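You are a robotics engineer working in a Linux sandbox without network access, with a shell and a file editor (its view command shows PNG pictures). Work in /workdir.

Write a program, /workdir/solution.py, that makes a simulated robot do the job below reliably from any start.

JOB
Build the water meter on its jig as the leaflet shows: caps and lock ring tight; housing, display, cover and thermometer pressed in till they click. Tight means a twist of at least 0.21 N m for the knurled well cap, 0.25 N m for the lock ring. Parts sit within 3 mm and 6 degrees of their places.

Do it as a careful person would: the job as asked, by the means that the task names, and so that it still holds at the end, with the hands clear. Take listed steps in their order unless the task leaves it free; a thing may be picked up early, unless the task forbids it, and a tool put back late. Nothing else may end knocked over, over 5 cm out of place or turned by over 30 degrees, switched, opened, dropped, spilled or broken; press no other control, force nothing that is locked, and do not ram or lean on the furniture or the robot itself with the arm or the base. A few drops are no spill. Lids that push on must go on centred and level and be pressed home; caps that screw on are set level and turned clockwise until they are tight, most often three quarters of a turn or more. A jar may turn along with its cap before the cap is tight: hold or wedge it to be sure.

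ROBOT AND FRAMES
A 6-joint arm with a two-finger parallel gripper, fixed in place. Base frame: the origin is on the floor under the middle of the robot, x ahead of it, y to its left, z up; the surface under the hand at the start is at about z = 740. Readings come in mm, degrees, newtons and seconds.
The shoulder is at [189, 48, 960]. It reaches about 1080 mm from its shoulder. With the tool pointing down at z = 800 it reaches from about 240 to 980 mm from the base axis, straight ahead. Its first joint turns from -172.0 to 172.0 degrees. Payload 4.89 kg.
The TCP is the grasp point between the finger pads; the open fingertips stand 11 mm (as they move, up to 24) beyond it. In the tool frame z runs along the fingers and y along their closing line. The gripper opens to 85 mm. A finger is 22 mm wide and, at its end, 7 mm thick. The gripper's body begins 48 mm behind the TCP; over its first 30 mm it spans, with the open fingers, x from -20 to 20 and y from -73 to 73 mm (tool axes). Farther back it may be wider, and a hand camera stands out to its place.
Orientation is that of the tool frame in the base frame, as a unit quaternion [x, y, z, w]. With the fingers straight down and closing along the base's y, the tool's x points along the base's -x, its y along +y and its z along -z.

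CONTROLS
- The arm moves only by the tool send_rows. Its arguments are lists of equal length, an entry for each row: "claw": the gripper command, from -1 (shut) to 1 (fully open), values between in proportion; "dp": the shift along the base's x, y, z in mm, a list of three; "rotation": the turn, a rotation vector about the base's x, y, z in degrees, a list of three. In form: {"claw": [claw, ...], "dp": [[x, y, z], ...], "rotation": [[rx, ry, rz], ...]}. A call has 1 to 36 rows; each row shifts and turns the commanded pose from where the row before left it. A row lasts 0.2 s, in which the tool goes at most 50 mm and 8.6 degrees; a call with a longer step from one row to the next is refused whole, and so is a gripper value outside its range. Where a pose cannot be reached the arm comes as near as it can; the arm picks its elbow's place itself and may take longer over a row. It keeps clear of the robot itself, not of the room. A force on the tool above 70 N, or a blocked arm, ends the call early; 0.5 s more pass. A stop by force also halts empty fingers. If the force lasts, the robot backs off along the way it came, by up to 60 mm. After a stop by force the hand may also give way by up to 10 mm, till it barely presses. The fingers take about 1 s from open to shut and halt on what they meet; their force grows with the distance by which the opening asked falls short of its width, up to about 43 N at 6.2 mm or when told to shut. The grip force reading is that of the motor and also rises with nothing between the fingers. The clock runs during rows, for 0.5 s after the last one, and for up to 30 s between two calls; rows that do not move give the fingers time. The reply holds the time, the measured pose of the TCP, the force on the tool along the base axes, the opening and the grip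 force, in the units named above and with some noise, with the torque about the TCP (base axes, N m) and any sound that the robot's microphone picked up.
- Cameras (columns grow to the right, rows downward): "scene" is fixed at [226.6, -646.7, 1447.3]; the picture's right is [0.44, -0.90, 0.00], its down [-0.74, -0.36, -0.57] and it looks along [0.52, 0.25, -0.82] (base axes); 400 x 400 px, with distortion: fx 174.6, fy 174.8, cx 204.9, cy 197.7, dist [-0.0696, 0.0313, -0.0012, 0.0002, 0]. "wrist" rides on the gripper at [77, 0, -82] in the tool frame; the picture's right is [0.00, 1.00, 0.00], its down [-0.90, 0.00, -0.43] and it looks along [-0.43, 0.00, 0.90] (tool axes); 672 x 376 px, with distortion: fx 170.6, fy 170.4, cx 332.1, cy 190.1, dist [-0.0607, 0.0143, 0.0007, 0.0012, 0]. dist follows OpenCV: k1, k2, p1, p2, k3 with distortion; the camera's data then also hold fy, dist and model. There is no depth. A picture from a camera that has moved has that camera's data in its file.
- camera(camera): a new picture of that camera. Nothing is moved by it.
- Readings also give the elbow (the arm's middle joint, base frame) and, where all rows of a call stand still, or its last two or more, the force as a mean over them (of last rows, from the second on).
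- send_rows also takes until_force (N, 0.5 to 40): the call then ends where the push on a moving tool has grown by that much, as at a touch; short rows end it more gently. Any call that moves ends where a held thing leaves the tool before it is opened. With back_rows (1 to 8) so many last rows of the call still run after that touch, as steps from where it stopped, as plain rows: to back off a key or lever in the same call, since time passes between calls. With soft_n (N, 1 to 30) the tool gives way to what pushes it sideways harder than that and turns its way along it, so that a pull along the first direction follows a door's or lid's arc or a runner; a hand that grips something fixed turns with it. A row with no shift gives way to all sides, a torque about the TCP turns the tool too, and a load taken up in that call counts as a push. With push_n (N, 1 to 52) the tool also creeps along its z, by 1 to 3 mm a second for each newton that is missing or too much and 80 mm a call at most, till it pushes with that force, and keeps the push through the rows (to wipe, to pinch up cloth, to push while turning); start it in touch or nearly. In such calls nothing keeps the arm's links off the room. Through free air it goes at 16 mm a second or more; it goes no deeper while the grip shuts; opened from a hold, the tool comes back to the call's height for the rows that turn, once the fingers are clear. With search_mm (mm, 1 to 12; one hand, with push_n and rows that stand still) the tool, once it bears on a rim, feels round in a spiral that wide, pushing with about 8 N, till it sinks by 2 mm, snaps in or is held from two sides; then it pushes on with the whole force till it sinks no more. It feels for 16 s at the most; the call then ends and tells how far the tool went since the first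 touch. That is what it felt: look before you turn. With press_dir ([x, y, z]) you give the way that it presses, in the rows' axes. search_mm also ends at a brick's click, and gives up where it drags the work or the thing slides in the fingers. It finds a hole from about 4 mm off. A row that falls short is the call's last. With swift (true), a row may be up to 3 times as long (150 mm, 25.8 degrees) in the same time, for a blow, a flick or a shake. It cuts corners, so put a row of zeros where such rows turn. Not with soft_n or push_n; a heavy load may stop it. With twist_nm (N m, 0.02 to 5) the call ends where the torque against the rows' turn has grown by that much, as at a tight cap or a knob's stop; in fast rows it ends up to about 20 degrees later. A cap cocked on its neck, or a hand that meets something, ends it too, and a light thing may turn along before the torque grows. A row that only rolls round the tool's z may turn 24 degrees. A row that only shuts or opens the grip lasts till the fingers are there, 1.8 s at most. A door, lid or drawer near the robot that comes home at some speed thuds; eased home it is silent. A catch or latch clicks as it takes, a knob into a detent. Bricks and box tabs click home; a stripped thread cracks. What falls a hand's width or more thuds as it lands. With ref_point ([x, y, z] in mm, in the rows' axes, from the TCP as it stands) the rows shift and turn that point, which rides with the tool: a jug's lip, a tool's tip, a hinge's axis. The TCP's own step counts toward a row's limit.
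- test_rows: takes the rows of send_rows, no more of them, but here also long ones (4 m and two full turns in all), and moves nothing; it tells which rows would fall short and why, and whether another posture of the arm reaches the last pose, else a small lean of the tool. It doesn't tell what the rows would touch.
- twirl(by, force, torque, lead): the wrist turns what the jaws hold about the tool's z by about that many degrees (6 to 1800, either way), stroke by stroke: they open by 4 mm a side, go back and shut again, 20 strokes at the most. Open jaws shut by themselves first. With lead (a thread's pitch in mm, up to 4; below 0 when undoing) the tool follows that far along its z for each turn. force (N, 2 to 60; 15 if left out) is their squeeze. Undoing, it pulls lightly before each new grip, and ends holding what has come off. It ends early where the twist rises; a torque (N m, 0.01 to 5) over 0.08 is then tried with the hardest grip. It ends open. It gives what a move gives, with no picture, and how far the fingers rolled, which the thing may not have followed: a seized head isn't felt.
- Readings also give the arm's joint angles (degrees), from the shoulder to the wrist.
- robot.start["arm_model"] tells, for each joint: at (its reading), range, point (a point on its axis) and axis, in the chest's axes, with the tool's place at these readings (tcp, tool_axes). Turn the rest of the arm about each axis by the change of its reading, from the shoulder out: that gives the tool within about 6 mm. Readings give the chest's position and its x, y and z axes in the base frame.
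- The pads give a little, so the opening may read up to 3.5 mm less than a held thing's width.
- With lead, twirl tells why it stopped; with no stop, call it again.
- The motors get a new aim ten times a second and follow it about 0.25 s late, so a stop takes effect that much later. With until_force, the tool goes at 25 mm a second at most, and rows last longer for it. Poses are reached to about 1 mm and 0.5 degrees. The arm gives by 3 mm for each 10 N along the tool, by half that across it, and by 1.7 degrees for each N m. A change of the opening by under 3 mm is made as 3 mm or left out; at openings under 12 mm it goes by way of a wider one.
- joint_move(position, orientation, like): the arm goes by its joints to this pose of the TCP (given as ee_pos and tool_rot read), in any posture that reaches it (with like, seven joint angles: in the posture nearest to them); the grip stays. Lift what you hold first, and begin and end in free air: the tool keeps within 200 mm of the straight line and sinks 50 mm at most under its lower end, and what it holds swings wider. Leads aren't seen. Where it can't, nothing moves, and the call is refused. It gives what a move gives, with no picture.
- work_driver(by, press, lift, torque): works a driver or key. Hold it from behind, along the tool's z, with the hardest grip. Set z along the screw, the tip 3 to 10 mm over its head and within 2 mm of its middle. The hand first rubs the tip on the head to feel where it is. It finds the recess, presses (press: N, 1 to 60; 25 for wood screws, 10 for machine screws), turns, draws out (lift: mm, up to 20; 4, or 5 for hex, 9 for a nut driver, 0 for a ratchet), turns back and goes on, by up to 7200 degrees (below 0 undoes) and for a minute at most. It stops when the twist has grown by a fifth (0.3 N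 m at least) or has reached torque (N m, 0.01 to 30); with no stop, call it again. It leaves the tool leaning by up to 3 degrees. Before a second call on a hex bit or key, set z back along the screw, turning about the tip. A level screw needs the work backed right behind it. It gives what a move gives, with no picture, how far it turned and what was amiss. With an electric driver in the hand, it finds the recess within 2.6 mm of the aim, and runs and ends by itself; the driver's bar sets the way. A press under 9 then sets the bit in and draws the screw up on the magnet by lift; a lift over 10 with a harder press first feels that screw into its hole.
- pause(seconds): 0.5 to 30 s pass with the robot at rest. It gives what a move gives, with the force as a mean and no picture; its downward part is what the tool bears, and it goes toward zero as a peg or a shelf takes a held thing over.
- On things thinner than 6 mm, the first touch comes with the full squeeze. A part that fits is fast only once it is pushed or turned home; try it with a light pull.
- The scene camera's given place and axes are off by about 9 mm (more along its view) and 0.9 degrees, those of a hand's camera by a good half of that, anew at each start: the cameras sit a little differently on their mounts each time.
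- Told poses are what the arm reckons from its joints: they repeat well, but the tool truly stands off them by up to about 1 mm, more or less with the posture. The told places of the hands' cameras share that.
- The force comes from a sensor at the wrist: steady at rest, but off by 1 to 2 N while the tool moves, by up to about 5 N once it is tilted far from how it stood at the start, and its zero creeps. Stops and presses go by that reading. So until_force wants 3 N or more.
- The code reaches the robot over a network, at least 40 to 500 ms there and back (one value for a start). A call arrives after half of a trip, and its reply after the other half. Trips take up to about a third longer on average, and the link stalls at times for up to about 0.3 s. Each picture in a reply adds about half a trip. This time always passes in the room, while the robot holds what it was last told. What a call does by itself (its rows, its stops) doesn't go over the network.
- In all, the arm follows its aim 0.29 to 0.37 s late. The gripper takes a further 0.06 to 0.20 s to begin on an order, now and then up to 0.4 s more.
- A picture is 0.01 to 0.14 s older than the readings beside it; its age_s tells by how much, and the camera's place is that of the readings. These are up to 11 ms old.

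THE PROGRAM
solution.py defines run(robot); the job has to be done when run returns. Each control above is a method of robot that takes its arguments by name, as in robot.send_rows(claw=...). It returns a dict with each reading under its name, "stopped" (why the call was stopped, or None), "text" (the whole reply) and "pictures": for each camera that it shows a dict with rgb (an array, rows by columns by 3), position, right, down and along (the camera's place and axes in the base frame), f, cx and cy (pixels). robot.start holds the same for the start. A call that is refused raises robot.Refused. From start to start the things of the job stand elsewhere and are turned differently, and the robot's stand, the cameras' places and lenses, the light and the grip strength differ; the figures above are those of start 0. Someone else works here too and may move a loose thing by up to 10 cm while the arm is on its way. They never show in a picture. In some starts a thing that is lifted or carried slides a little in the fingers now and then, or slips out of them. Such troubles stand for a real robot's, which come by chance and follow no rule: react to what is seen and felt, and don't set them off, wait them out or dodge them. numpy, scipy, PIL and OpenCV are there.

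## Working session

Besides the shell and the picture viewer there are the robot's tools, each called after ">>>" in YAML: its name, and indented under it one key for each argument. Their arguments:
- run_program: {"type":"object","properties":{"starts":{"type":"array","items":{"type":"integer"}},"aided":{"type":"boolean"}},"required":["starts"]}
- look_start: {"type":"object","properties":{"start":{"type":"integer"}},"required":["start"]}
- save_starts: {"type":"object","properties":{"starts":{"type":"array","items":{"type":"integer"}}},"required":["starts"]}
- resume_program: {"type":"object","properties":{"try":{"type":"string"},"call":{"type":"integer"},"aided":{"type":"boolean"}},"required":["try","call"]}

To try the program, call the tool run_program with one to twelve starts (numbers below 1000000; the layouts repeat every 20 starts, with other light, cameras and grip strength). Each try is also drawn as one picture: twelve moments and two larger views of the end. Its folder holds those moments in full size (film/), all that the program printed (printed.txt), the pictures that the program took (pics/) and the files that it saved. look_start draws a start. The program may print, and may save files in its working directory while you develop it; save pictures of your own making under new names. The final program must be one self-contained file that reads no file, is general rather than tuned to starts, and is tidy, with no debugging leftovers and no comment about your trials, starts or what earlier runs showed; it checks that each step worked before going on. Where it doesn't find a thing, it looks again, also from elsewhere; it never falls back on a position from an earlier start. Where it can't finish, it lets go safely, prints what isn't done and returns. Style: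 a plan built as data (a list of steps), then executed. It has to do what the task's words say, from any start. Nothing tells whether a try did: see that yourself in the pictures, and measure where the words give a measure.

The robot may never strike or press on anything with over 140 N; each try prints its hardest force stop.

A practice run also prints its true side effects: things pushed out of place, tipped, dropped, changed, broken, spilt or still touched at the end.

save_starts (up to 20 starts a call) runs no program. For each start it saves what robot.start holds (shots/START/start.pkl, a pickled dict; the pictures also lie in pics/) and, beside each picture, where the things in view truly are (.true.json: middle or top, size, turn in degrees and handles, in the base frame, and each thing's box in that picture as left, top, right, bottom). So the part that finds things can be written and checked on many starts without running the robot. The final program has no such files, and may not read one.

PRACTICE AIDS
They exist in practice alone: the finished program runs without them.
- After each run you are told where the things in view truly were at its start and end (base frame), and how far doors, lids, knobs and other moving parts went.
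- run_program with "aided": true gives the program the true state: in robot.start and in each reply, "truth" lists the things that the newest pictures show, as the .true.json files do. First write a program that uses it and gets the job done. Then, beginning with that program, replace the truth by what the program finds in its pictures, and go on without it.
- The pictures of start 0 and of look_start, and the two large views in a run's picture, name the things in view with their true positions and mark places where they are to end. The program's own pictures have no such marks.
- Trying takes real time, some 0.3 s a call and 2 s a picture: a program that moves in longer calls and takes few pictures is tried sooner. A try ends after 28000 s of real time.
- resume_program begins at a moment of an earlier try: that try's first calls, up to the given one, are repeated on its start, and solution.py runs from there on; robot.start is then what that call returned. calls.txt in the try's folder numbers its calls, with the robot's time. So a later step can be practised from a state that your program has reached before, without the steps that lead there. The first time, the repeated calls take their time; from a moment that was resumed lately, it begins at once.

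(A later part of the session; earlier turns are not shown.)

```bash
cd /workdir/dev; cat src/c_vision.py src/d_scene.py
```

```text
# ---------------------------------------------------------------- pictures

# Colour names as ranges of hue (degrees), saturation and brightness.
PAINTS = {
    "brass": ((15, 60), (0.2, 1), (0.1, 1)), "orange": ((0, 28), (0.55, 1), (0.25, 1)),
    "red": ((-25, 12), (0.3, 1), (0.2, 1)), "yellow": ((38, 68), (0.45, 1), (0.3, 1)),
    "green": ((105, 165), (0.3, 1), (0.15, 1)), "blue": ((208, 242), (0.55, 1), (0.15, 1)),
    "purple": ((255, 320), (0.2, 1), (0.15, 1)), "pale": ((0, 360), (0, 0.3), (0.5, 1)),
    "light": ((0, 360), (0, 0.25), (0.4, 1)), "grey": ((0, 360), (0, 0.33), (0.15, 1)),
    "dark": ((0, 360), (0, 1), (0, 0.4)), "mat": ((190, 230), (0.27, 1), (0.15, 1)),
}


class Slack(NamedTuple):
    """How far a fit may plausibly shift and turn a pose, along its frame's axes."""
    shift: tuple
    turn: tuple
    axes: np.ndarray = np.eye(3)


STANDING = Slack((5, 5, 0), (0, 0, 10))
LOOSE = Slack((5, 5, 3), (15, 15, 15))


class Camera:
    """The correction to a camera's told pose, shared by all its pictures."""

    def __init__(self):
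        self.mount = Pose()


class View:
    """One picture, with the hand's pose and opening if the fingers show in it."""

    def __init__(self, picture, camera, hand=None, width=85):
        axes = np.array([picture["right"], picture["down"], picture["along"]], float).T
        self.told = Pose(picture["position"], Rotation.from_matrix(axes).as_matrix())
        self.focal = np.array([picture["f"], picture.get("fy", picture["f"])])
        self.centre = np.array([picture["cx"], picture["cy"]])
        self.dist = picture.get("dist", np.zeros(5))
        self.camera, self.hand, self.width = camera, hand, width
        self.rgb = cv2.GaussianBlur(np.asarray(picture["rgb"], np.float32) / 255, (0, 0), 0.6)
        self.paints = {}

    @property
    def pose(self):
        return self.told @ self.camera.mount

    def project(self, points):
        q = self.pose.inverse(points)
        xy = q[..., :2] / np.maximum(q[..., 2:], 1e-3)
        x, y = xy[..., 0], xy[..., 1]
        r2 = x * x + y * y
        k1, k2, p1, p2, k3 = self.dist
        radial = 1 + r2 * (k1 + r2 * (k2 + r2 * k3))
        bent = np.stack([x * radial + 2 * p1 * x * y + p2 * (r2 + 2 * x * x),
                         y * radial + 2 * p2 * x * y + p1 * (r2 + 2 * y * y)], -1)
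        return np.where(r2[..., None] < 6, bent * self.focal + self.centre, -99)

    def sample(self, image, pixels, how=cv2.INTER_LINEAR):
        pixels = np.asarray(pixels, np.float32)
        if pixels.ndim == 2:
            return self.sample(image, pixels[:, None], how)[:, 0]
        return cv2.remap(image, pixels, None, how)

    @cached_property
    def clear(self):
        """One where the picture shows the room, zero on the hand and along the border."""
        mask = np.zeros(self.rgb.shape[:2], np.uint8)
        mask[3:-3, 3:-3] = 1
        for solid in hand_solids(self.width)[:-2] if self.hand else ():
            pixels = self.project(self.hand(skin((solid,), 4)[0]))
            if (pixels[:, 0] > -99).any():
                hull = cv2.convexHull(pixels[pixels[:, 0] > -99].astype(np.int32))
                cv2.fillPoly(mask, [hull], 0)
                cv2.polylines(mask, [hull], True, 0, 6)
        return mask.astype(np.float32)

    @cached_property
    def grain(self):
        """The usual difference between neighbouring pixels."""
        return 0.004 + np.median(np.linalg.norm(np.diff(self.rgb[:200], axis=1), axis=2))

    def shows(self, points):
        return self.sample(self.clear, self.project(points)) > 0.99

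    def paint(self, name):
        """For each pixel, how well (0 to 1) it has the named colour."""
        if name not in self.paints:
            hue, saturation, value = cv2.split(cv2.cvtColor(self.rgb, cv2.COLOR_RGB2HSV))
            hues, saturations, values = PAINTS[name]
            misses = [(np.abs(wrap(hue - np.mean(hues))) - (hues[1] - hues[0]) / 2) / 10,
                      (saturations[0] - saturation) / 0.1, (saturation - saturations[1]) / 0.1,
                      (values[0] - value) / 0.1, (value - values[1]) / 0.1]
            self.paints[name] = np.clip(1 - np.max(misses, 0), 0, 1).astype(np.float32)
        return self.paints[name]

    def edges(self, kind, pose, span, cover=()):
        """Looks up to `span` pixels to both sides of the model's edges for the picture's.

        Gives the edge points, each one's movement in the picture per mm, the offset of the edge
        found, and how distinct that is. `cover` lists (solids, pose) that may be in front.
        """
        eye = pose.inverse(self.pose.p)
        step = max(np.linalg.norm(eye) / 90, kind.radius / 25)
        points, ways = outline(kind.solids, eye, round(step * 2) / 2)
        points, ways = pose(points), ways @ pose.R.T
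        seen = self.shows(points) if len(points) else np.zeros(0, bool)
        for solids, place in cover:
            seen &= ~hidden(solids, place.inverse(points), place.inverse(self.pose.p))
        points, ways = points[seen], ways[seen]
        if not len(points):
            return points, points, np.zeros(0), np.zeros(0)
        pixels = self.project(points)
        slopes = self.project(points[:, None] + 0.1 * np.eye(3)) - pixels[:, None]
        along = unit(np.einsum("nk,nkj->nj", ways, slopes))
        across = along[:, ::-1] * (-1, 1)
        stops = np.arange(-span - 1, span + 1.01, 0.5)
        lines = pixels[:, None] + stops[:, None] * across[:, None]
        left, middle, right = (self.sample(self.rgb, lines + s * along[:, None], cv2.INTER_CUBIC)
                               for s in (-1, 0, 1))
        profile = (left + 2 * middle + right) / 4
        rise = np.linalg.norm(profile[:, 2:] - profile[:, :-2], axis=2)
        drift = np.linalg.norm(right - left, axis=2)[:, 2:-2] / 2
        before, peak, after = rise[:, :-2], rise[:, 1:-1], rise[:, 2:]
        offsets = stops[2:-2] + 0.25 * (before - after) / np.minimum(before - 2 * peak + after, -1e-9)
        quality = np.maximum(peak ** 2 - drift ** 2, 0) / (peak ** 2 + drift ** 2 + (2.5 * self.grain) ** 2)
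        quality *= (peak >= before) & (peak >= after)
        merit = quality * peak ** 0.3 * np.exp(-0.5 * (stops[2:-2] / span) ** 2)
        best = np.arange(len(points)), merit.argmax(1)
        return (points, 10 * np.einsum("nkj,nj->nk", slopes, across),
                np.clip(offsets[best], -span - 1, span + 1), quality[best])

    def colour_match(self, kind, pose, cover=()):
        """For the model's painted points in sight, how well the picture has their colour."""
        points, normals, paints = skin(kind.solids, max(2, round(kind.radius / 6)))
        eye = pose.inverse(self.pose.p)
        facing = (unit(eye - points) * normals).sum(1)
        seen = (paints != "") & (facing > 0.25) & ~hidden(kind.solids, points + 0.2 * normals, eye)
        points = pose(points)
        seen &= self.shows(points)
        for solids, place in cover:
            seen &= ~hidden(solids, place.inverse(points), place.inverse(self.pose.p))
        return np.concatenate([self.sample(self.paint(name), self.project(points[seen & (paints == name)]))
                               for name in set(paints[seen])] + [np.zeros(0)])


# ---------------------------------------------------------------- fitting models

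def robust_solve(jacobian, offsets, quality, sigma, drift, softness):
    """The step that best meets the offsets, given a prior that `drift` is within `sigma`."""
    prior = 1 / np.maximum(sigma, 1e-4) ** 2
    step = np.zeros(len(prior))
    for _ in range(5):
        weight = 3 * quality / (1 + ((offsets - jacobian @ step) / softness) ** 2)
        step = np.linalg.solve((jacobian.T * weight) @ jacobian + np.diag(prior),
                               jacobian.T @ (weight * offsets) - prior * drift)
    return step


def twist_rows(points, slopes, about, axes):
    return np.c_[slopes @ axes, np.radians(np.cross(points - about, slopes)) @ axes]


def fit(kind, pose, views, slack, spans=(3, 2, 1.5, 1), cover=()):
    """Moves a pose until the model's edges lie on those of the pictures."""
    drift = np.zeros(6)
    for span in spans:
        points, slopes, offsets, quality = map(
            np.concatenate, zip(*(view.edges(kind, pose, span, cover) for view in views)))
        middle = pose(Z * kind.height / 2)
        step = robust_solve(twist_rows(points, slopes, middle, slack.axes), offsets, quality,
                            np.r_[slack.shift, slack.turn], drift, span / 3)
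        pose = pose.turned(slack.axes @ step[3:], middle) + slack.axes @ step[:3]
        drift += step
    return pose


def match(kind, pose, views, cover=()):
    """How well (0 to 1) the pictures bear out this pose, by edges and by colours."""
    _, _, offsets, quality = map(np.concatenate, zip(*(v.edges(kind, pose, 1.5, cover) for v in views)))
    colours = np.concatenate([view.colour_match(kind, pose, cover) for view in views])
    if len(offsets) < 10 or len(colours) < 3:
        return 0.0
    return float(np.mean(quality * np.exp(-0.5 * (offsets / 0.7) ** 2)) * colours.mean())


def calibrate(camera, things, views, spans):
    """Fits the camera's mount together with the poses of things that stand on the bench."""
    sigma = np.r_[8, 8, 8, 0.8, 0.8, 0.8, np.tile((9, 9, 0, 0, 0, 9), len(things))]
    drift = np.r_[camera.mount.p, turn_of(camera.mount.R), np.zeros(6 * len(things))]
    for span in spans:
        rows = []
        for (k, thing), view in product(enumerate(things), views):
            points, slopes, offsets, quality = view.edges(thing.kind, thing.pose, span)
            jacobian = np.zeros((len(points), len(sigma)))
            jacobian[:, :6] = -twist_rows(points, slopes, view.pose.p, view.pose.R)
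            jacobian[:, 6 * k + 6:6 * k + 12] = twist_rows(points, slopes, thing.pose.p, np.eye(3))
            rows.append((jacobian, offsets, quality))
        step = robust_solve(*map(np.concatenate, zip(*rows)), sigma, drift, span / 3)
        drift += step
        camera.mount = camera.mount @ Pose(step[:3], turn(step[3:6]))
        for thing, change in zip(things, step[6:].reshape(-1, 6)):
            thing.pose = thing.pose.turned(change[3:], thing.pose.p) + change[:3]


def level_grid(frame, half, step):
    xs, ys = (np.arange(-h, h + step / 2, step) for h in half)
    return frame(np.dstack([*np.meshgrid(xs, ys), np.zeros((len(ys), len(xs)))]))


def face_kernels(solid, yaw, step):
    """Correlation kernels for a solid's top: its rim's directions (doubled angles) and its face."""
    reach = int(np.linalg.norm(solid.half) / step) + 2
    xy = level_grid(Pose(yaw=-yaw), (reach * step,) * 2, step)[..., :2]
    face = inside(solid.half, xy) & ~(inside(solid.hole, xy) if solid.hole else False)
    rim = np.zeros(face.shape, complex)
    for half in filter(None, (solid.half, solid.hole if "h" in solid.edges else ())):
        points, normals = (a @ turn(Z * yaw).T for a in loop(half, step / 2))
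        columns, rows = np.round(points[:, :2] / step + reach).astype(int).T
        np.add.at(rim, (rows, columns), (normals[:, 0] + 1j * normals[:, 1]) ** 2)
    rim /= np.abs(rim).sum()
    return [k.astype(np.float32) for k in (rim.real, rim.imag, face / face.sum())]


def propose(solid, views, frame, half, yaws, count, step=1.5):
    """The likeliest poses, within `half` of a level frame, for a solid's top to be seen at."""
    grid = level_grid(frame + Z * solid.z[1], half, step)
    grid = grid[:len(grid) // 6 * 6, :grid.shape[1] // 6 * 6]
    layers, total = np.zeros((3, *grid.shape[:2]), np.float32), 1e-9
    coarse = cv2.resize(grid, None, fx=1 / 6, fy=1 / 6)
    for view in views:
        pixels, to_eye = view.project(coarse), view.pose.p - coarse
        weight = (100 * unit(to_eye)[..., 2] / np.linalg.norm(to_eye, axis=2)) ** 3
        weight *= cv2.erode(1.0 * (pixels[..., 0] != -99), np.ones((3, 3)))
        pixels, weight = (cv2.resize(a.astype(np.float32), None, fx=6, fy=6) for a in (pixels, weight))
        weight *= cv2.erode(view.sample(view.clear, pixels), np.ones((3, 3)))
        flat = view.sample(view.rgb, pixels)
        gx, gy = (cv2.Sobel(flat, cv2.CV_32F, *d) / 8 for d in ((1, 0), (0, 1)))
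        xx, yy, xy = (cv2.transform(a, np.ones((1, 3))) for a in (gx * gx, gy * gy, gx * gy))
        power = xx + yy + float(2 * view.grain) ** 2
        layers += weight * np.array([(xx - yy) / power, 2 * xy / power, view.sample(view.paint(solid.top), pixels)])
        total += weight
    layers /= total
    scores = []
    for yaw in yaws:
        a, b, colour = (cv2.filter2D(layer, -1, kernel, borderType=cv2.BORDER_CONSTANT)
                        for layer, kernel in zip(layers, face_kernels(solid, yaw, step)))
        scores.append(colour * (0.2 + a + b))
    best, which = np.max(scores, 0), np.argmax(scores, 0)
    peaks = np.argwhere((best == maximum_filter(best, 7)) & (best > 0.05))
    peaks = peaks[np.argsort(-best[tuple(peaks.T)])[:count]]
    return [Pose(grid[i, j] - Z * solid.z[1], yaw=frame.yaw + yaws[which[i, j]]) for i, j in peaks]



# ---------------------------------------------------------------- the scene

SURE, FAIR = 0.5, 0.22      # matches that settle where a thing is, and that do if nothing is better


@dataclass(eq=False)
class Thing:
    kind: Kind
    pose: Pose = None           # None while it is lost or in the hand
    last_seen: np.ndarray = None
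    seated: bool = False

    @property
    def middle(self):
        return self.pose(Z * self.kind.height / 2)

    def lose(self):
        self.pose, self.last_seen = None, self.middle


class Find(NamedTuple):
    score: float
    kind: Kind
    pose: Pose

    @property
    def middle(self):
        return self.pose(Z * self.kind.height / 2)

    def doubted(self, share):
        return self._replace(score=self.score * share)


def best_of(finds):
    return max(finds, key=lambda find: find.score)


class Relief:
    """The heights of things over the bench, on a millimetre grid round the jig."""
    HALF = np.array([700, 500])
    ROOM = (540, 330, 220)      # beyond the bench's ends and back, furniture and walls may be that high

    def __init__(self, frame, things):
        self.frame, self.widened = frame, {}
        self.heights = np.full(2 * self.HALF + 1, BENCH_Z + self.ROOM[2], np.float32)
        (x, y), (length, depth, _) = self.HALF, self.ROOM
        self.heights[x - length:x + length, :y + depth] = BENCH_Z
        for thing in things:
            points = thing.pose(thing.kind.points())
            np.maximum.at(self.heights, self.cells(points), points[:, 2].astype(np.float32))

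    def cells(self, points):
        xy = np.clip(self.frame.inverse(points)[..., :2], -self.HALF, self.HALF) + self.HALF
        return tuple(np.moveaxis(np.round(xy).astype(int), -1, 0))

    def at(self, points, margin):
        """The greatest height within `margin` of each point."""
        if margin not in self.widened:
            shape = cv2.MORPH_ELLIPSE if margin < 10 else cv2.MORPH_RECT
            self.widened[margin] = cv2.dilate(self.heights, cv2.getStructuringElement(shape, (2 * margin + 1,) * 2))
        return self.widened[margin][self.cells(points)]

    def gap(self, points, margin):
        """How far the points could sink before one came within `margin` of a thing's side."""
        return np.min(points[:, 2] - self.at(points, margin))


def nearest_views(views, point, count=4):
    showing = [view for view in views if view.shows(point[None])[0]]
    return sorted(showing, key=lambda view: np.linalg.norm(view.pose.p - point))[:count]


def best_fit(kind, seeds, views, slack=STANDING):
    poses = [fit(kind, seed, views, slack) for seed in seeds]
    return best_of([Find(0, kind, None)] + [Find(match(kind, pose, views), kind, pose) for pose in poses])


def print_contrast(kind, pose, views):
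    """Positive where the print on a part's top lies as this pose has it, negative where reversed."""
    spots = np.c_[kind.marks, np.full(len(kind.marks), kind.height)]
    return np.mean([sign * weight * view.sample(view.rgb, view.project(pose(spots * (sign, sign, 1) + Y * aside)))
                    for view, sign, (aside, weight) in product(views, (1, -1), ((0, 6), (5, -3), (-5, -3)))])


def find_bench(views):
    """A level frame in the middle of the blue mat, with y pointing away from the robot."""
    grid = level_grid(Pose((600, -200, BENCH_Z)), (900, 1100), 5)
    mat = np.any([view.sample(view.paint("mat") * view.clear, view.project(grid)) > 0.9 for view in views], 0)
    mat = cv2.morphologyEx(mat.astype(np.uint8), cv2.MORPH_OPEN, np.ones((3, 3)))
    count, labels, stats, _ = cv2.connectedComponentsWithStats(cv2.dilate(mat, np.ones((5, 5))))
    if count < 2:
        raise Trouble("the bench is not in sight")
    points = grid[(labels == 1 + stats[1:, cv2.CC_STAT_AREA].argmax()) & (mat > 0)]
    middle, (length, depth), yaw = cv2.minAreaRect(points[:, :2].astype(np.float32))
    bench = Pose((*middle, BENCH_Z), yaw=yaw + 90 * (length < depth))
    return bench if bench.R[:2, 1] @ middle > 0 else bench @ Pose(yaw=180)


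def find_jig(views, bench):
    seeds = propose(JIG.solids[0], views, bench, (260, 260), np.arange(-24, 25, 4), 5, 3)
    return best_fit(JIG, seeds, views, Slack((9, 9, 0), (0, 0, 5)))


class Scene:
    """What is known to be on the bench."""

    def __init__(self, jig):
        self.jig = Thing(JIG, jig)
        self.trays, self.fixtures, self.parts = [], [], []

    @property
    def frame(self):
        return Pose((*self.jig.pose.p[:2], BENCH_Z), self.jig.pose.R)

    def relief(self, without=None):
        things = (self.jig, *self.trays, *self.fixtures, *self.parts)
        return Relief(self.frame, [thing for thing in things if thing.pose and thing is not without])

    def ground(self, point):
        on_tray = any(inside(tray.kind.solids[0].half, tray.pose.inverse(point)[:2]) for tray in self.trays)
        return BENCH_Z + on_tray * WHITE_TRAY.solids[1].z[1]

    def cover(self, point, without=None):
        """The things near a point, which may hide something there."""
        return [(thing.kind.solids, thing.pose) for thing in (self.jig, *self.parts) if thing.pose
                and thing is not without and np.linalg.norm(thing.middle - point) < thing.kind.radius + 70]

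    def find_furniture(self, views):
        """Looks for the trays and the leaflet. Tells whether it found them."""
        finds = []
        for kind, side in ((WHITE_TRAY, 1), (DARK_TRAY, -1)):
            top = kind.solids[0]._replace(top=kind.solids[1].top, hole=())
            seeds = propose(top, views, self.frame @ Pose((300 * side, -60, 0)), (270, 230),
                            np.arange(-30, 31, 2), 3, 3)
            finds.append(best_fit(kind, seeds, views))
        seeds = propose(Solid((LEAFLET.solids[0].half[0], 20), (0, 0), "light"), views,
                        self.frame @ Pose((0, 130, 0)), (450, 80), np.arange(-10, 11, 1), 3, 3)
        seeds = [seed @ Pose((0, -20, 0), turn(X * LEAFLET_LEAN)) for seed in seeds]
        leaflet = best_fit(LEAFLET, seeds, views, Slack((20, 9, 0), (0, 0, 3))).pose
        if not leaflet or min(find.score for find in finds) < FAIR / 2:
            return False
        self.trays = [Thing(find.kind, find.pose) for find in finds]
        self.fixtures = [Thing(LEAFLET, leaflet @ Pose(X * aside)) for aside in (-60, 60)]
        return True

    def is_free(self, kind, pose):
        """Whether a thing could be there without cutting into a known one."""
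        points = pose(kind.points(3))
        return all(np.mean(distance(solids, place.inverse(points)) < -1.5) < 0.03
                   for solids, place in self.cover(pose.p) + [
                       (thing.kind.solids, thing.pose) for thing in self.fixtures if thing.kind is LEAFLET])

    def judged(self, kind, pose, views, slack, without=None):
        """A pose fitted to the pictures nearest to it, with its match."""
        views = nearest_views(views, pose(Z * kind.height / 2))
        if not views:
            return Find(0, kind, pose)
        cover = self.cover(pose.p, without)
        pose = fit(kind, pose, views, slack, cover=cover)
        if kind.marks and pose.tilt < 60 and print_contrast(kind, pose, views) < -0.015:
            pose = pose @ Pose(yaw=180)
        return Find(match(kind, pose, views, cover) * min(1, 0.6 + 0.2 * len(views)), kind, pose)

    def upright_finds(self, kind, views, frame, half):
        for stand in {0, -kind.stand.z[0] if kind.stand else 0}:
            for seed in propose(kind.solids[0], views, frame + Z * (stand or 3), half,
                                np.arange(0, kind.period or 1, 5), 6):
                seed.p[2] = BENCH_Z + stand if stand else self.ground(seed.p)
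                find = self.judged(kind, seed, views, STANDING)
                yield find
                if FAIR / 2 < find.score < (1 if kind.period else SURE):
                    leaning = self.judged(kind, find.pose, views, LOOSE)
                    if leaning.pose.tilt > 3:
                        yield leaning.doubted(0.92 if kind.period else 0.75)

    def toppled_finds(self, kind, views, frame, half):
        for topple in kind.topples:
            resting = kind.resting(topple)
            points = resting(skin(kind.solids[:1], 1.2)[0])
            low, high = points.min(0), points.max(0)
            middle, is_round = (low + high) / 2, topple == UPSIDE_DOWN and not kind.period
            shadow = Solid(tuple((high - low)[:2 - is_round] / 2), (0, middle[2]), kind.solids[0].side)
            for seed in propose(shadow, views, frame + 3 * Z, half, np.arange(0, 1 if is_round else 180, 10), 5):
                seed.p[2] = self.ground(seed.p)
                for yaw in (0, 180)[:2 - is_round]:
                    find = self.judged(kind, seed @ Pose(yaw=yaw) @ (resting - middle * (1, 1, 0)), views, STANDING)
                    yield self.judged(kind, find.pose, views, Slack((3, 3, 1.5), (5, 5, 8))).doubted(0.8)

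    def lost(self, kind):
        return [thing for thing in self.parts if thing.kind is kind and not thing.pose]

    def assign(self, finds, least):
        """Gives the best finds to lost parts of their kinds."""
        for score, kind, pose in sorted(finds, key=lambda find: -find.score):
            if score > least and self.lost(kind) and self.is_free(kind, pose):
                self.lost(kind)[0].pose = pose
                if kind.stand and abs(pose.p[2] + kind.stand.z[0] - BENCH_Z) < 2:
                    self.fixtures.append(Thing(Kind("stand", (kind.stand,)), pose))

    def leads(self, finds, count):
        """The places of the best few finds that lie apart and are not taken."""
        places = []
        for find in sorted(finds, key=lambda find: -find.score):
            apart = all(np.linalg.norm(find.middle - place) > 25 for place in places)
            if find.score > FAIR / 3 and apart and self.is_free(find.kind, find.pose):
                places.append(find.middle)
        return places[:count]
```

```bash
cd /workdir/dev; cat src/e_arm.py src/f_grasps.py src/h_plan.py; cat tr.py
```

```text
# ---------------------------------------------------------------- the arm

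FINGERS_DOWN = np.diag([-1.0, 1.0, -1.0])
TOLD_MOUNT = Pose((77, 0, -82), turn(Y * -25.47) @ turn(Z * 90))
SHOULDER = np.array([60, 0, 960])
REACH = (190, 800)          # from the shoulder to the forearm's end


def pointing(yaw, tilt=0):
    """A hand orientation: yaw 0 has the camera on the -x side, and a positive tilt lowers it."""
    return turn(Z * yaw) @ turn(Y * -tilt) @ FINGERS_DOWN


def yaw_and_lean(R):
    """Splits a hand orientation into a turn about the vertical and a lean that follows it."""
    axis = np.cross(-Z, R[:, 2])
    lean = unit(axis) * angle_between(-Z, R[:, 2])
    return heading((turn(-lean) @ R @ FINGERS_DOWN)[:, 0]), lean


class Posture:
    """How the arm stands for a pose of the hand: its first and last joint, and the wrist's links."""

    def __init__(self, hand):
        wrist = hand(Z * -242)
        out = wrist - SHOULDER
        self.swing = heading(out) - np.degrees(np.arcsin(133.3 / max(np.hypot(*out[:2]), 134)))
        across = turn(Z * self.swing) @ Y
        link = unit(np.cross(hand.R[:, 2], across))
        self.roll = angle_between(-link, hand.R[:, 0])
        self.joints = np.array([wrist, wrist - 100 * link, wrist - 100 * link - 133.3 * across])
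        self.stretch = np.linalg.norm(self.joints[-1] - SHOULDER)


class Arm:
    """Moves the hand and keeps the newest readings."""

    def __init__(self, robot):
        self.robot = robot
        self.wrist_camera = Camera()
        self.clicked = False
        self.note(robot.start)
        self.aim, self.opening, self.idle_force = self.pose, self.width, 0

    def note(self, reading):
        self.reading = reading
        self.pose = Pose(reading["ee_pos"], Rotation.from_quat(reading["tool_rot"]).as_matrix())
        self.width, self.roll = reading["width"], reading["joint angles"][6]
        self.clicked |= any(sound in reading["text"].partition("heard")[2] for sound in ("snap", "click"))

    @staticmethod
    def path(start, goal, step):
        """Poses from start to goal, turning the way that keeps the last joint within its range."""
        (yaw, lean), (last_yaw, last_lean) = yaw_and_lean(start.R), yaw_and_lean(goal.R)
        turning = wrap(last_yaw - yaw)
        if abs(turning) > 15:
            swing, last_swing = Posture(start).swing, Posture(goal).swing
            turning = last_swing + wrap(last_yaw - last_swing) - swing - wrap(yaw - swing)
        angle = abs(turning) + np.linalg.norm(last_lean - lean)
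        count = int(np.ceil(max(np.linalg.norm(goal.p - start.p) / step, angle / 8, 1)))
        return [Pose(start.p + s * (goal.p - start.p), turn(lean + s * (last_lean - lean)) @ pointing(yaw + s * turning))
                for s in np.arange(1, count + 1) / count]

    def send(self, poses, **options):
        """Runs through the poses, a row each. Tells whether something stopped it early."""
        for first in range(0, len(poses), 36):
            chain = [self.aim, *poses[first:first + 36]]
            try:
                self.note(self.robot.send_rows(
                    claw=[float(np.clip(self.opening / 42.5 - 1, -1, 1))] * (len(chain) - 1),
                    dp=[(b.p - a.p).tolist() for a, b in zip(chain, chain[1:])],
                    rotation=[turn_of(b.R @ a.R.T).tolist() for a, b in zip(chain, chain[1:])], **options))
            except self.robot.Refused as refusal:
                raise Trouble(f"a move was refused ({refusal})")
            self.aim = chain[-1]
            if self.reading["stopped"] or "out of reach" in self.reading["text"]:
                self.aim = self.pose
                if "left the tool" in (self.reading["stopped"] or ""):
                    raise Trouble("it slipped out of the fingers")
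                return True
        return False

    def follow(self):
        """Draws the reckoned aim toward the measured pose, so that errors don't add up."""
        miss = self.pose.p - self.aim.p
        share = 0.6 if np.linalg.norm(miss) < 1.2 else 1
        self.aim = self.aim.turned(0.5 * turn_of(self.pose.R @ self.aim.R.T), self.aim.p) + share * miss

    def move(self, *goals):
        poses = []
        for goal in goals:
            poses += self.path(poses[-1] if poses else self.aim, goal, 40)
        if self.send(poses + poses[-1:]):
            raise Trouble(f"the arm did not get there ({self.reading['stopped'] or 'out of reach'})")
        self.follow()
        self.idle_force = self.reading["ft_force"][2]

    def feel(self, shift, force=4, step=2):
        """Moves until it touches something with that force. Tells whether it did."""
        return self.send(self.path(self.aim, self.aim + shift, step), until_force=force)

    def push(self, force, rows=8, **options):
        self.send([self.aim] * rows, push_n=float(np.clip(force + self.idle_force, 1, 52)),
                  press_dir=[0, 0, -1], **options)
        self.aim = self.pose

    def grip(self, opening):
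        self.opening = opening
        self.send([self.aim] * 3)

    def open(self, more):
        self.grip(self.width + more)
        self.follow()

    def look(self):
        view = View(self.robot.camera(camera="wrist")["pictures"]["wrist"], self.wrist_camera, width=self.width)
        view.hand = view.told @ TOLD_MOUNT.inverse
        return view


# ---------------------------------------------------------------- choosing grasps

BITE = 4                    # how far the fingertips reach past the spot that they hold
STEEPEST = 52               # the hand's greatest lean
# Room round the fingers, the most first: (opening beyond the part's width, margin outside, cost).
LEEWAYS = ((14, 6, 0), (10, 4, 1), (7, 2, 3), (5, 1, 7), (2.5, 1, 12))


class Grasp(NamedTuple):
    cost: float
    held: Pose              # the part in the tool frame
    width: float


class Stance(NamedTuple):
    """A pose of the hand round a part, with the opening that there is room for."""
    cost: float = np.inf
    hand: Pose = None
    opening: float = 0


class Move(NamedTuple):
    cost: float = np.inf
    grasp: Grasp = None
    pick: Stance = None
    place: Stance = None


@lru_cache(maxsize=None)
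def grasps(kind, straight=False):
    """The ways of holding a part, the best first; with `straight`, only those along its axis."""
    result = []
    for rank, hold in enumerate(kind.holds):
        leans = (0,) if straight or hold.turn == ENDWISE else range(-135, 136, 15)
        for lean, aside in product(leans, (0,) if straight else (0, 7, -7)):
            pad = Pose((aside, 0, tip_depth(hold.width) - BITE))
            hand = Pose(Z * hold.level, turn(hold.turn) @ pointing(0, lean)) @ pad.inverse
            if distance(kind.solids, hand(hand_points(hold.width + 3))).min() > 0.3:
                cost = rank * (0.3 if kind.marks else 1.5) + abs(aside) / 3 + abs(lean) / 20
                result.append(Grasp(cost, hand.inverse, hold.width))
    return sorted(result, key=lambda grasp: grasp.cost)


def twins(kind, pose):
    """The poses that put a part in the same place, as far as it matters."""
    if not kind.period:
        axis = pose.R[:, 2]
        level = unit(np.cross(Z, axis) + 1e-6 * np.cross(axis, X))
        pose = Pose(pose.p, np.c_[np.cross(level, axis), level, axis])
    return [pose @ Pose(yaw=yaw) for yaw in range(0, 360, 360 if kind.marks else kind.period or 15)]


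def awkwardness(hand, relief):
    """What a pose of the hand costs for its leans and its turn; infinite if the arm can't take it."""
    lean, slope = angle_between(hand.R[:, 2], -Z), abs(hand.R[2, 1])
    if lean > STEEPEST or slope > 0.45:
        return np.inf
    posture, lifted = Posture(hand), Posture(hand + 90 * Z)
    if not (REACH[0] < posture.stretch < REACH[1] and lifted.stretch < REACH[1] + 8 and posture.roll < 155):
        return np.inf
    if relief.gap(posture.joints, 50) < 55:
        return np.inf
    return (lean / 25) ** 2 + 10 * slope + (posture.roll / 110) ** 2


def best_stance(grasp, poses, relief, limit=np.inf, shunned=()):
    """The best stance, if one costs less than `limit`, for holding a part in one of the poses."""
    hands = [pose @ grasp.held.inverse for pose in poses]
    costs = [awkwardness(hand, relief) + sum(8 for R in shunned if np.linalg.norm(turn_of(hand.R @ R.T)) < 40)
             for hand in hands]
    best = Stance()
    for index, (more, margin, penalty) in product(np.argsort(costs), LEEWAYS):
        if costs[index] + penalty < min(best.cost, limit):
            opening = min(85, grasp.width + more)
            if all(relief.gap(hands[index](hand_points(width)), margin) > 0.6 for width in (opening, grasp.width)):
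                best = Stance(costs[index] + penalty, hands[index], opening)
    return best


def best_move(options, starts, goals, relief, shunned):
    """The cheapest of the grasps that has room both at one of the starts and at one of the goals."""
    best = Move()
    for grasp in options:
        if grasp.cost < best.cost:
            pick = best_stance(grasp, starts, relief, best.cost - grasp.cost, shunned)
            if pick.hand:
                place = best_stance(grasp, goals, relief, best.cost - grasp.cost - pick.cost)
                if place.hand:
                    best = Move(grasp.cost + pick.cost + place.cost, grasp, pick, place)
    return best


def parking_poses(kind, frame, relief):
    """Poses on the free bench in front of the jig: standing ones, and ones lying along the pipe."""
    spots = level_grid(frame @ Pose((0, -140, 0)), (80, 50), 10).reshape(-1, 3)
    crowding = sum(relief.at(spots, margin) - BENCH_Z for margin in (20, 35, 50, 65))
    spot = Pose(spots[np.argmin(crowding + np.linalg.norm(spots - spots.mean(0), axis=1) / 20)], frame.R)
    yaws = range(-90, 91, 30) if kind.marks else range(0, 360, 15)
    standing = [spot @ Pose(yaw=yaw) for yaw in yaws if kind.stands]
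    lying = [pose for topple, yaw in product(kind.topples[:1], (-20, 0, 20, 160, 180, 200))
             for pose in twins(kind, spot @ Pose(yaw=yaw) @ kind.resting(topple))]
    return standing, lying


# ---------------------------------------------------------------- the job

PLAN = [
    Step(STRAINER, (-56, 0, 26.3)),
    Step(CARTRIDGE, (56, 0, 26.3)),
    Step(CAP, (-56, 0, 45), "screw", 6, twist=0.21, any_grasp=False),
    Step(CAP, (56, 0, 45), "screw", 6, twist=0.21, any_grasp=False),
    Step(CHAMBER, (0, 0, 34)),
    Step(IMPELLER, (0, 0, 39.1)),
    Step(SEAL, (0, 0, 62.4), any_grasp=False),
    Step(MAGNET, (0, 0, 84.4)),
    Step(BELL, (0, 0, 67.3)),
    Step(LOCK_RING, (0, 0, 54), "screw", 6, twist=0.25, any_grasp=False),
    Step(SHIELD, (0, 0, 80.2)),
    Step(HOUSING, (0, 0, 80.2), "click", 1.2, any_grasp=False),
    Step(CELL, (0, 27.2, 84.2)),
    Step(CELL, (0, -27.2, 84.2)),
    Step(BOARD, (0, 0, 111.4), any_grasp=False),
    Step(DISPLAY, (0, 0, 113.6), "click", 7.5, any_grasp=False),
    Step(THERMOMETER, (81, 0, 43.7), "click", 5),
    Step(COVER, (0, 0, 96.3), "click", 1.4, any_grasp=False),
]


def run(robot):
    fitter, to_do = Fitter(robot), list(PLAN)
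    try:
        fitter.take_bearings([step.kind for step in PLAN])
        while to_do:
            fitter.install(to_do[0])
            to_do.pop(0)
    except Trouble as trouble:
        print(f"Stopped: {trouble}.")
    try:
        if fitter.scene:
            fitter.stand_clear()
    except Trouble as trouble:
        print(f"While standing clear: {trouble}.")
    print("Not done: " + ", ".join(step.kind.name for step in to_do) if to_do else "The water meter is built.")
"""Tracing harness: runs the built program (S.py) and logs to trace.txt / meta.pkl in the try's folder."""
import sys,os,time,pickle,functools,traceback
import numpy as np
np.set_printoptions(precision=1,suppress=True,linewidth=250)
def install(S,robot):
    out=open('trace.txt','w',buffering=1); st=dict(depth=0,r=robot.start,n=0,tag='',F=None,truth=[],meta=[],over=[]); t0=time.time()
    def log(*a): print(' '*st['depth']+' '.join(map(str,a)),file=out)
    def fr(): return st['F'].scene.frame if st['F'] and st['F'].scene else S.Pose()
    def fmt(x,base=True):
        if isinstance(x,S.Find): return f'<{x.kind.name} {x.score:.2f} {fmt(x.pose,base)}>'
        if isinstance(x,S.Pose):
            if not base: return f'{x.p} rot{S.turn_of(x.R@st["F"].held.R.T)}'
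            q=fr().inverse@x; return f'{q.p} y{q.yaw:.0f} t{q.tilt:.1f}'
        if isinstance(x,S.Move):
            if not x.grasp: return 'none'
            h=lambda s:f'lean{S.angle_between(s.hand.R[:,2],-S.Z):.0f} yaw{S.wrap(S.yaw_and_lean(s.hand.R)[0]+45):.0f} +{s.opening-x.grasp.width:.0f}'
            return f'c{x.cost:.1f} g{x.grasp.cost:.1f} w{x.grasp.width} [{h(x.pick)}]->[{h(x.place)}]'
        if type(x) is tuple: return ' '.join(fmt(y,base) for y in x)
        return str(x)
    class Spy:
        Refused=robot.Refused; start=robot.start
        def __getattr__(s,n):
            def f(**kw):
                r=getattr(robot,n)(**kw); st['n']+=1
                if n=='camera':
                    st['truth']=r.get('truth') or []; F=st['F']
                    st['meta'].append(dict(n=st['n'],tag=st['tag'],width=st['r']['width'],truth=st['truth'],fits=[]))
                    k=st.get('kind')
                    tt=[f"{fr().inverse(t['centre'])[:2]}{np.array(t['foot_top_z'])-740} y{S.wrap(t['yaw']+135):.0f} t{t['tilt']}" for t in st['truth'] if k and t['name']==k.name]
                    log(f'#{st["n"]} pic',*(['TRUE']+tt if tt else []))
                else:
                    st['r']=r; o={k:v for k,v in kw.items() if k not in('claw','dp','rotation','press_dir')}
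                    ex=[l[:110] for l in r['text'].split('\n') if l.startswith('heard') or 'reach' in l or 'search' in l or 'felt' in l or 'sank' in l]
                    log(f'#{st["n"]} t{r["clock"]} {len(kw["dp"])}r',*[f'{k}={v:.3g}' for k,v in o.items()],fr().inverse(r['ee_pos']),'F',np.array(r['ft_force']),'Tz',r['ft_torque'][2],'w',r['width'],'q',round(r['joint angles'][6]),('STOP '+r['stopped'][11:62]) if r['stopped'] else '',*ex)
                return r
            return f
    def wrap(cls,name,enter=True,show=False,base=True):
        g=getattr(cls,name)
        @functools.wraps(g)
        def f(self,*a,**k):
            if isinstance(self,S.Scout): st['F']=self
            old=st['tag']
            if name=='install': st['kind']=a[0].kind; log('==',a[0].kind.name,f'real {time.time()-t0:.0f}')
            elif enter: log(name); st['tag']=(st.get('kind') and st['kind'].name.split()[-1] or '')+' '+name
            st['depth']+=1
            try: r=g(self,*a,**k)
            except S.Trouble as e:
                if not getattr(e,'seen',0): log('!!',e); e.seen=1
                raise
            finally: st['depth']-=1; st['tag']=old
            if show: log(name,'->',fmt(r,base))
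            if isinstance(r,S.Find) and st['meta']: st['meta'][-1]['fits'].append((r.kind.name,r.pose.p,r.pose.R,base))
            if name=='take_bearings':
                m=self.arm.wrist_camera.mount; log('jig',self.scene.jig.pose.p,self.scene.jig.pose.yaw,'mount',m.p,S.turn_of(m.R).round(2),'leaflet',fmt(self.scene.fixtures[0].pose))
                for p in self.scene.parts: log('part',p.kind.name,fmt(p.pose))
            if name in('lower',): log('height',round(self.load_height(a[0]),1))
            if name in('take_bearings','install'): dump()
            return r
        setattr(cls,name,f)
    def dump():
        F=st['F']; m=F.arm.wrist_camera.mount
        pickle.dump(dict(meta=st['meta'],mount=(m.p,m.R),jig=F.scene and (F.scene.jig.pose.p,F.scene.jig.pose.R)),open('meta.pkl','wb'))
        if F.scene:
            th=lambda L:[(t.kind.name,t.kind.solids,t.pose and (t.pose.p,t.pose.R),t.seated) for t in L]
            pickle.dump(dict(mount=(m.p,m.R),jig=(F.scene.jig.pose.p,F.scene.jig.pose.R),trays=th(F.scene.trays),fixtures=th(F.scene.fixtures),parts=th(F.scene.parts)),open(f'state_{st["n"]:04d}.pkl','wb'))
    for n in('take_bearings','look_round','search','search_bench'): wrap(S.Scout,n)
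    for n in('install','pick','lower','insert','park','screw','click','check','stand_clear'): wrap(S.Fitter,n)
    for n in('plan','sight_in_seat','tighten'): wrap(S.Fitter,n,False,True)
    wrap(S.Fitter,'sight_in_hand',False,True,False)
    j=S.Scene.judged
    def judged(self,kind,pose,views,slack,without=None):
        r=j(self,kind,pose,views,slack,without)
        if without is not None and st['tag'].endswith('pick'):
            log('hover',fmt(r),'moved',r.pose.p-pose.p,*(['print',round(S.print_contrast(kind,r.pose,views),3)] if kind.marks else [])); st['meta'][-1]['fits'].append((kind.name,r.pose.p,r.pose.R,True))
        return r
    S.Scene.judged=judged
    asg=S.Scene.assign
    def assign(self,finds,least):
        before={id(p) for p in self.parts if p.pose}; asg(self,finds,least)
        got=[p for p in self.parts if p.pose and id(p) not in before]
        log(f'assign>{least:.2f}',*[f'{p.kind.name.split()[-1]}:{[f.score for f in finds if f.pose is p.pose][0]:.2f}' for p in got])
        if len({f.kind for f in finds})==1:
            for f in sorted(finds,key=lambda f:-f.score)[:3]: log('   ',fmt(f))
    S.Scene.assign=assign
    return Spy(),st,dump
def restore(S,F,path):
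    d=pickle.load(open(path,'rb')); K={k.name:k for k in vars(S).values() if isinstance(k,S.Kind)}
    F.arm.wrist_camera.mount=S.Pose(*d['mount']); F.scene=S.Scene(S.Pose(*d['jig']))
    th=lambda L:[S.Thing(K.get(n) or S.Kind(n,sol),p and S.Pose(*p),None,seated) for n,sol,p,seated in L]
    F.scene.trays,F.scene.fixtures,F.scene.parts=th(d['trays']),th(d['fixtures']),th(d['parts'])
def runner(plan=None,state=None):
    """plan: function(start, PLAN) -> steps to do; state: a state file to take up from"""
    def run(robot):
        import S
        spy,st,dump=install(S,robot)
        start=int(os.getcwd().split('start')[-1].split('/')[0])
        try:
            if plan or state:
                F=S.Fitter(spy); st['F']=F
                if state: restore(S,F,state)
                else: F.take_bearings([s.kind for s in S.PLAN])
                for step in (plan(start,S.PLAN) if plan else S.PLAN[sum(p.seated for p in F.scene.parts):]): F.install(step)
                F.stand_clear()
            else: S.run(spy)
        finally:
            if st['F']: dump()
    return run
```

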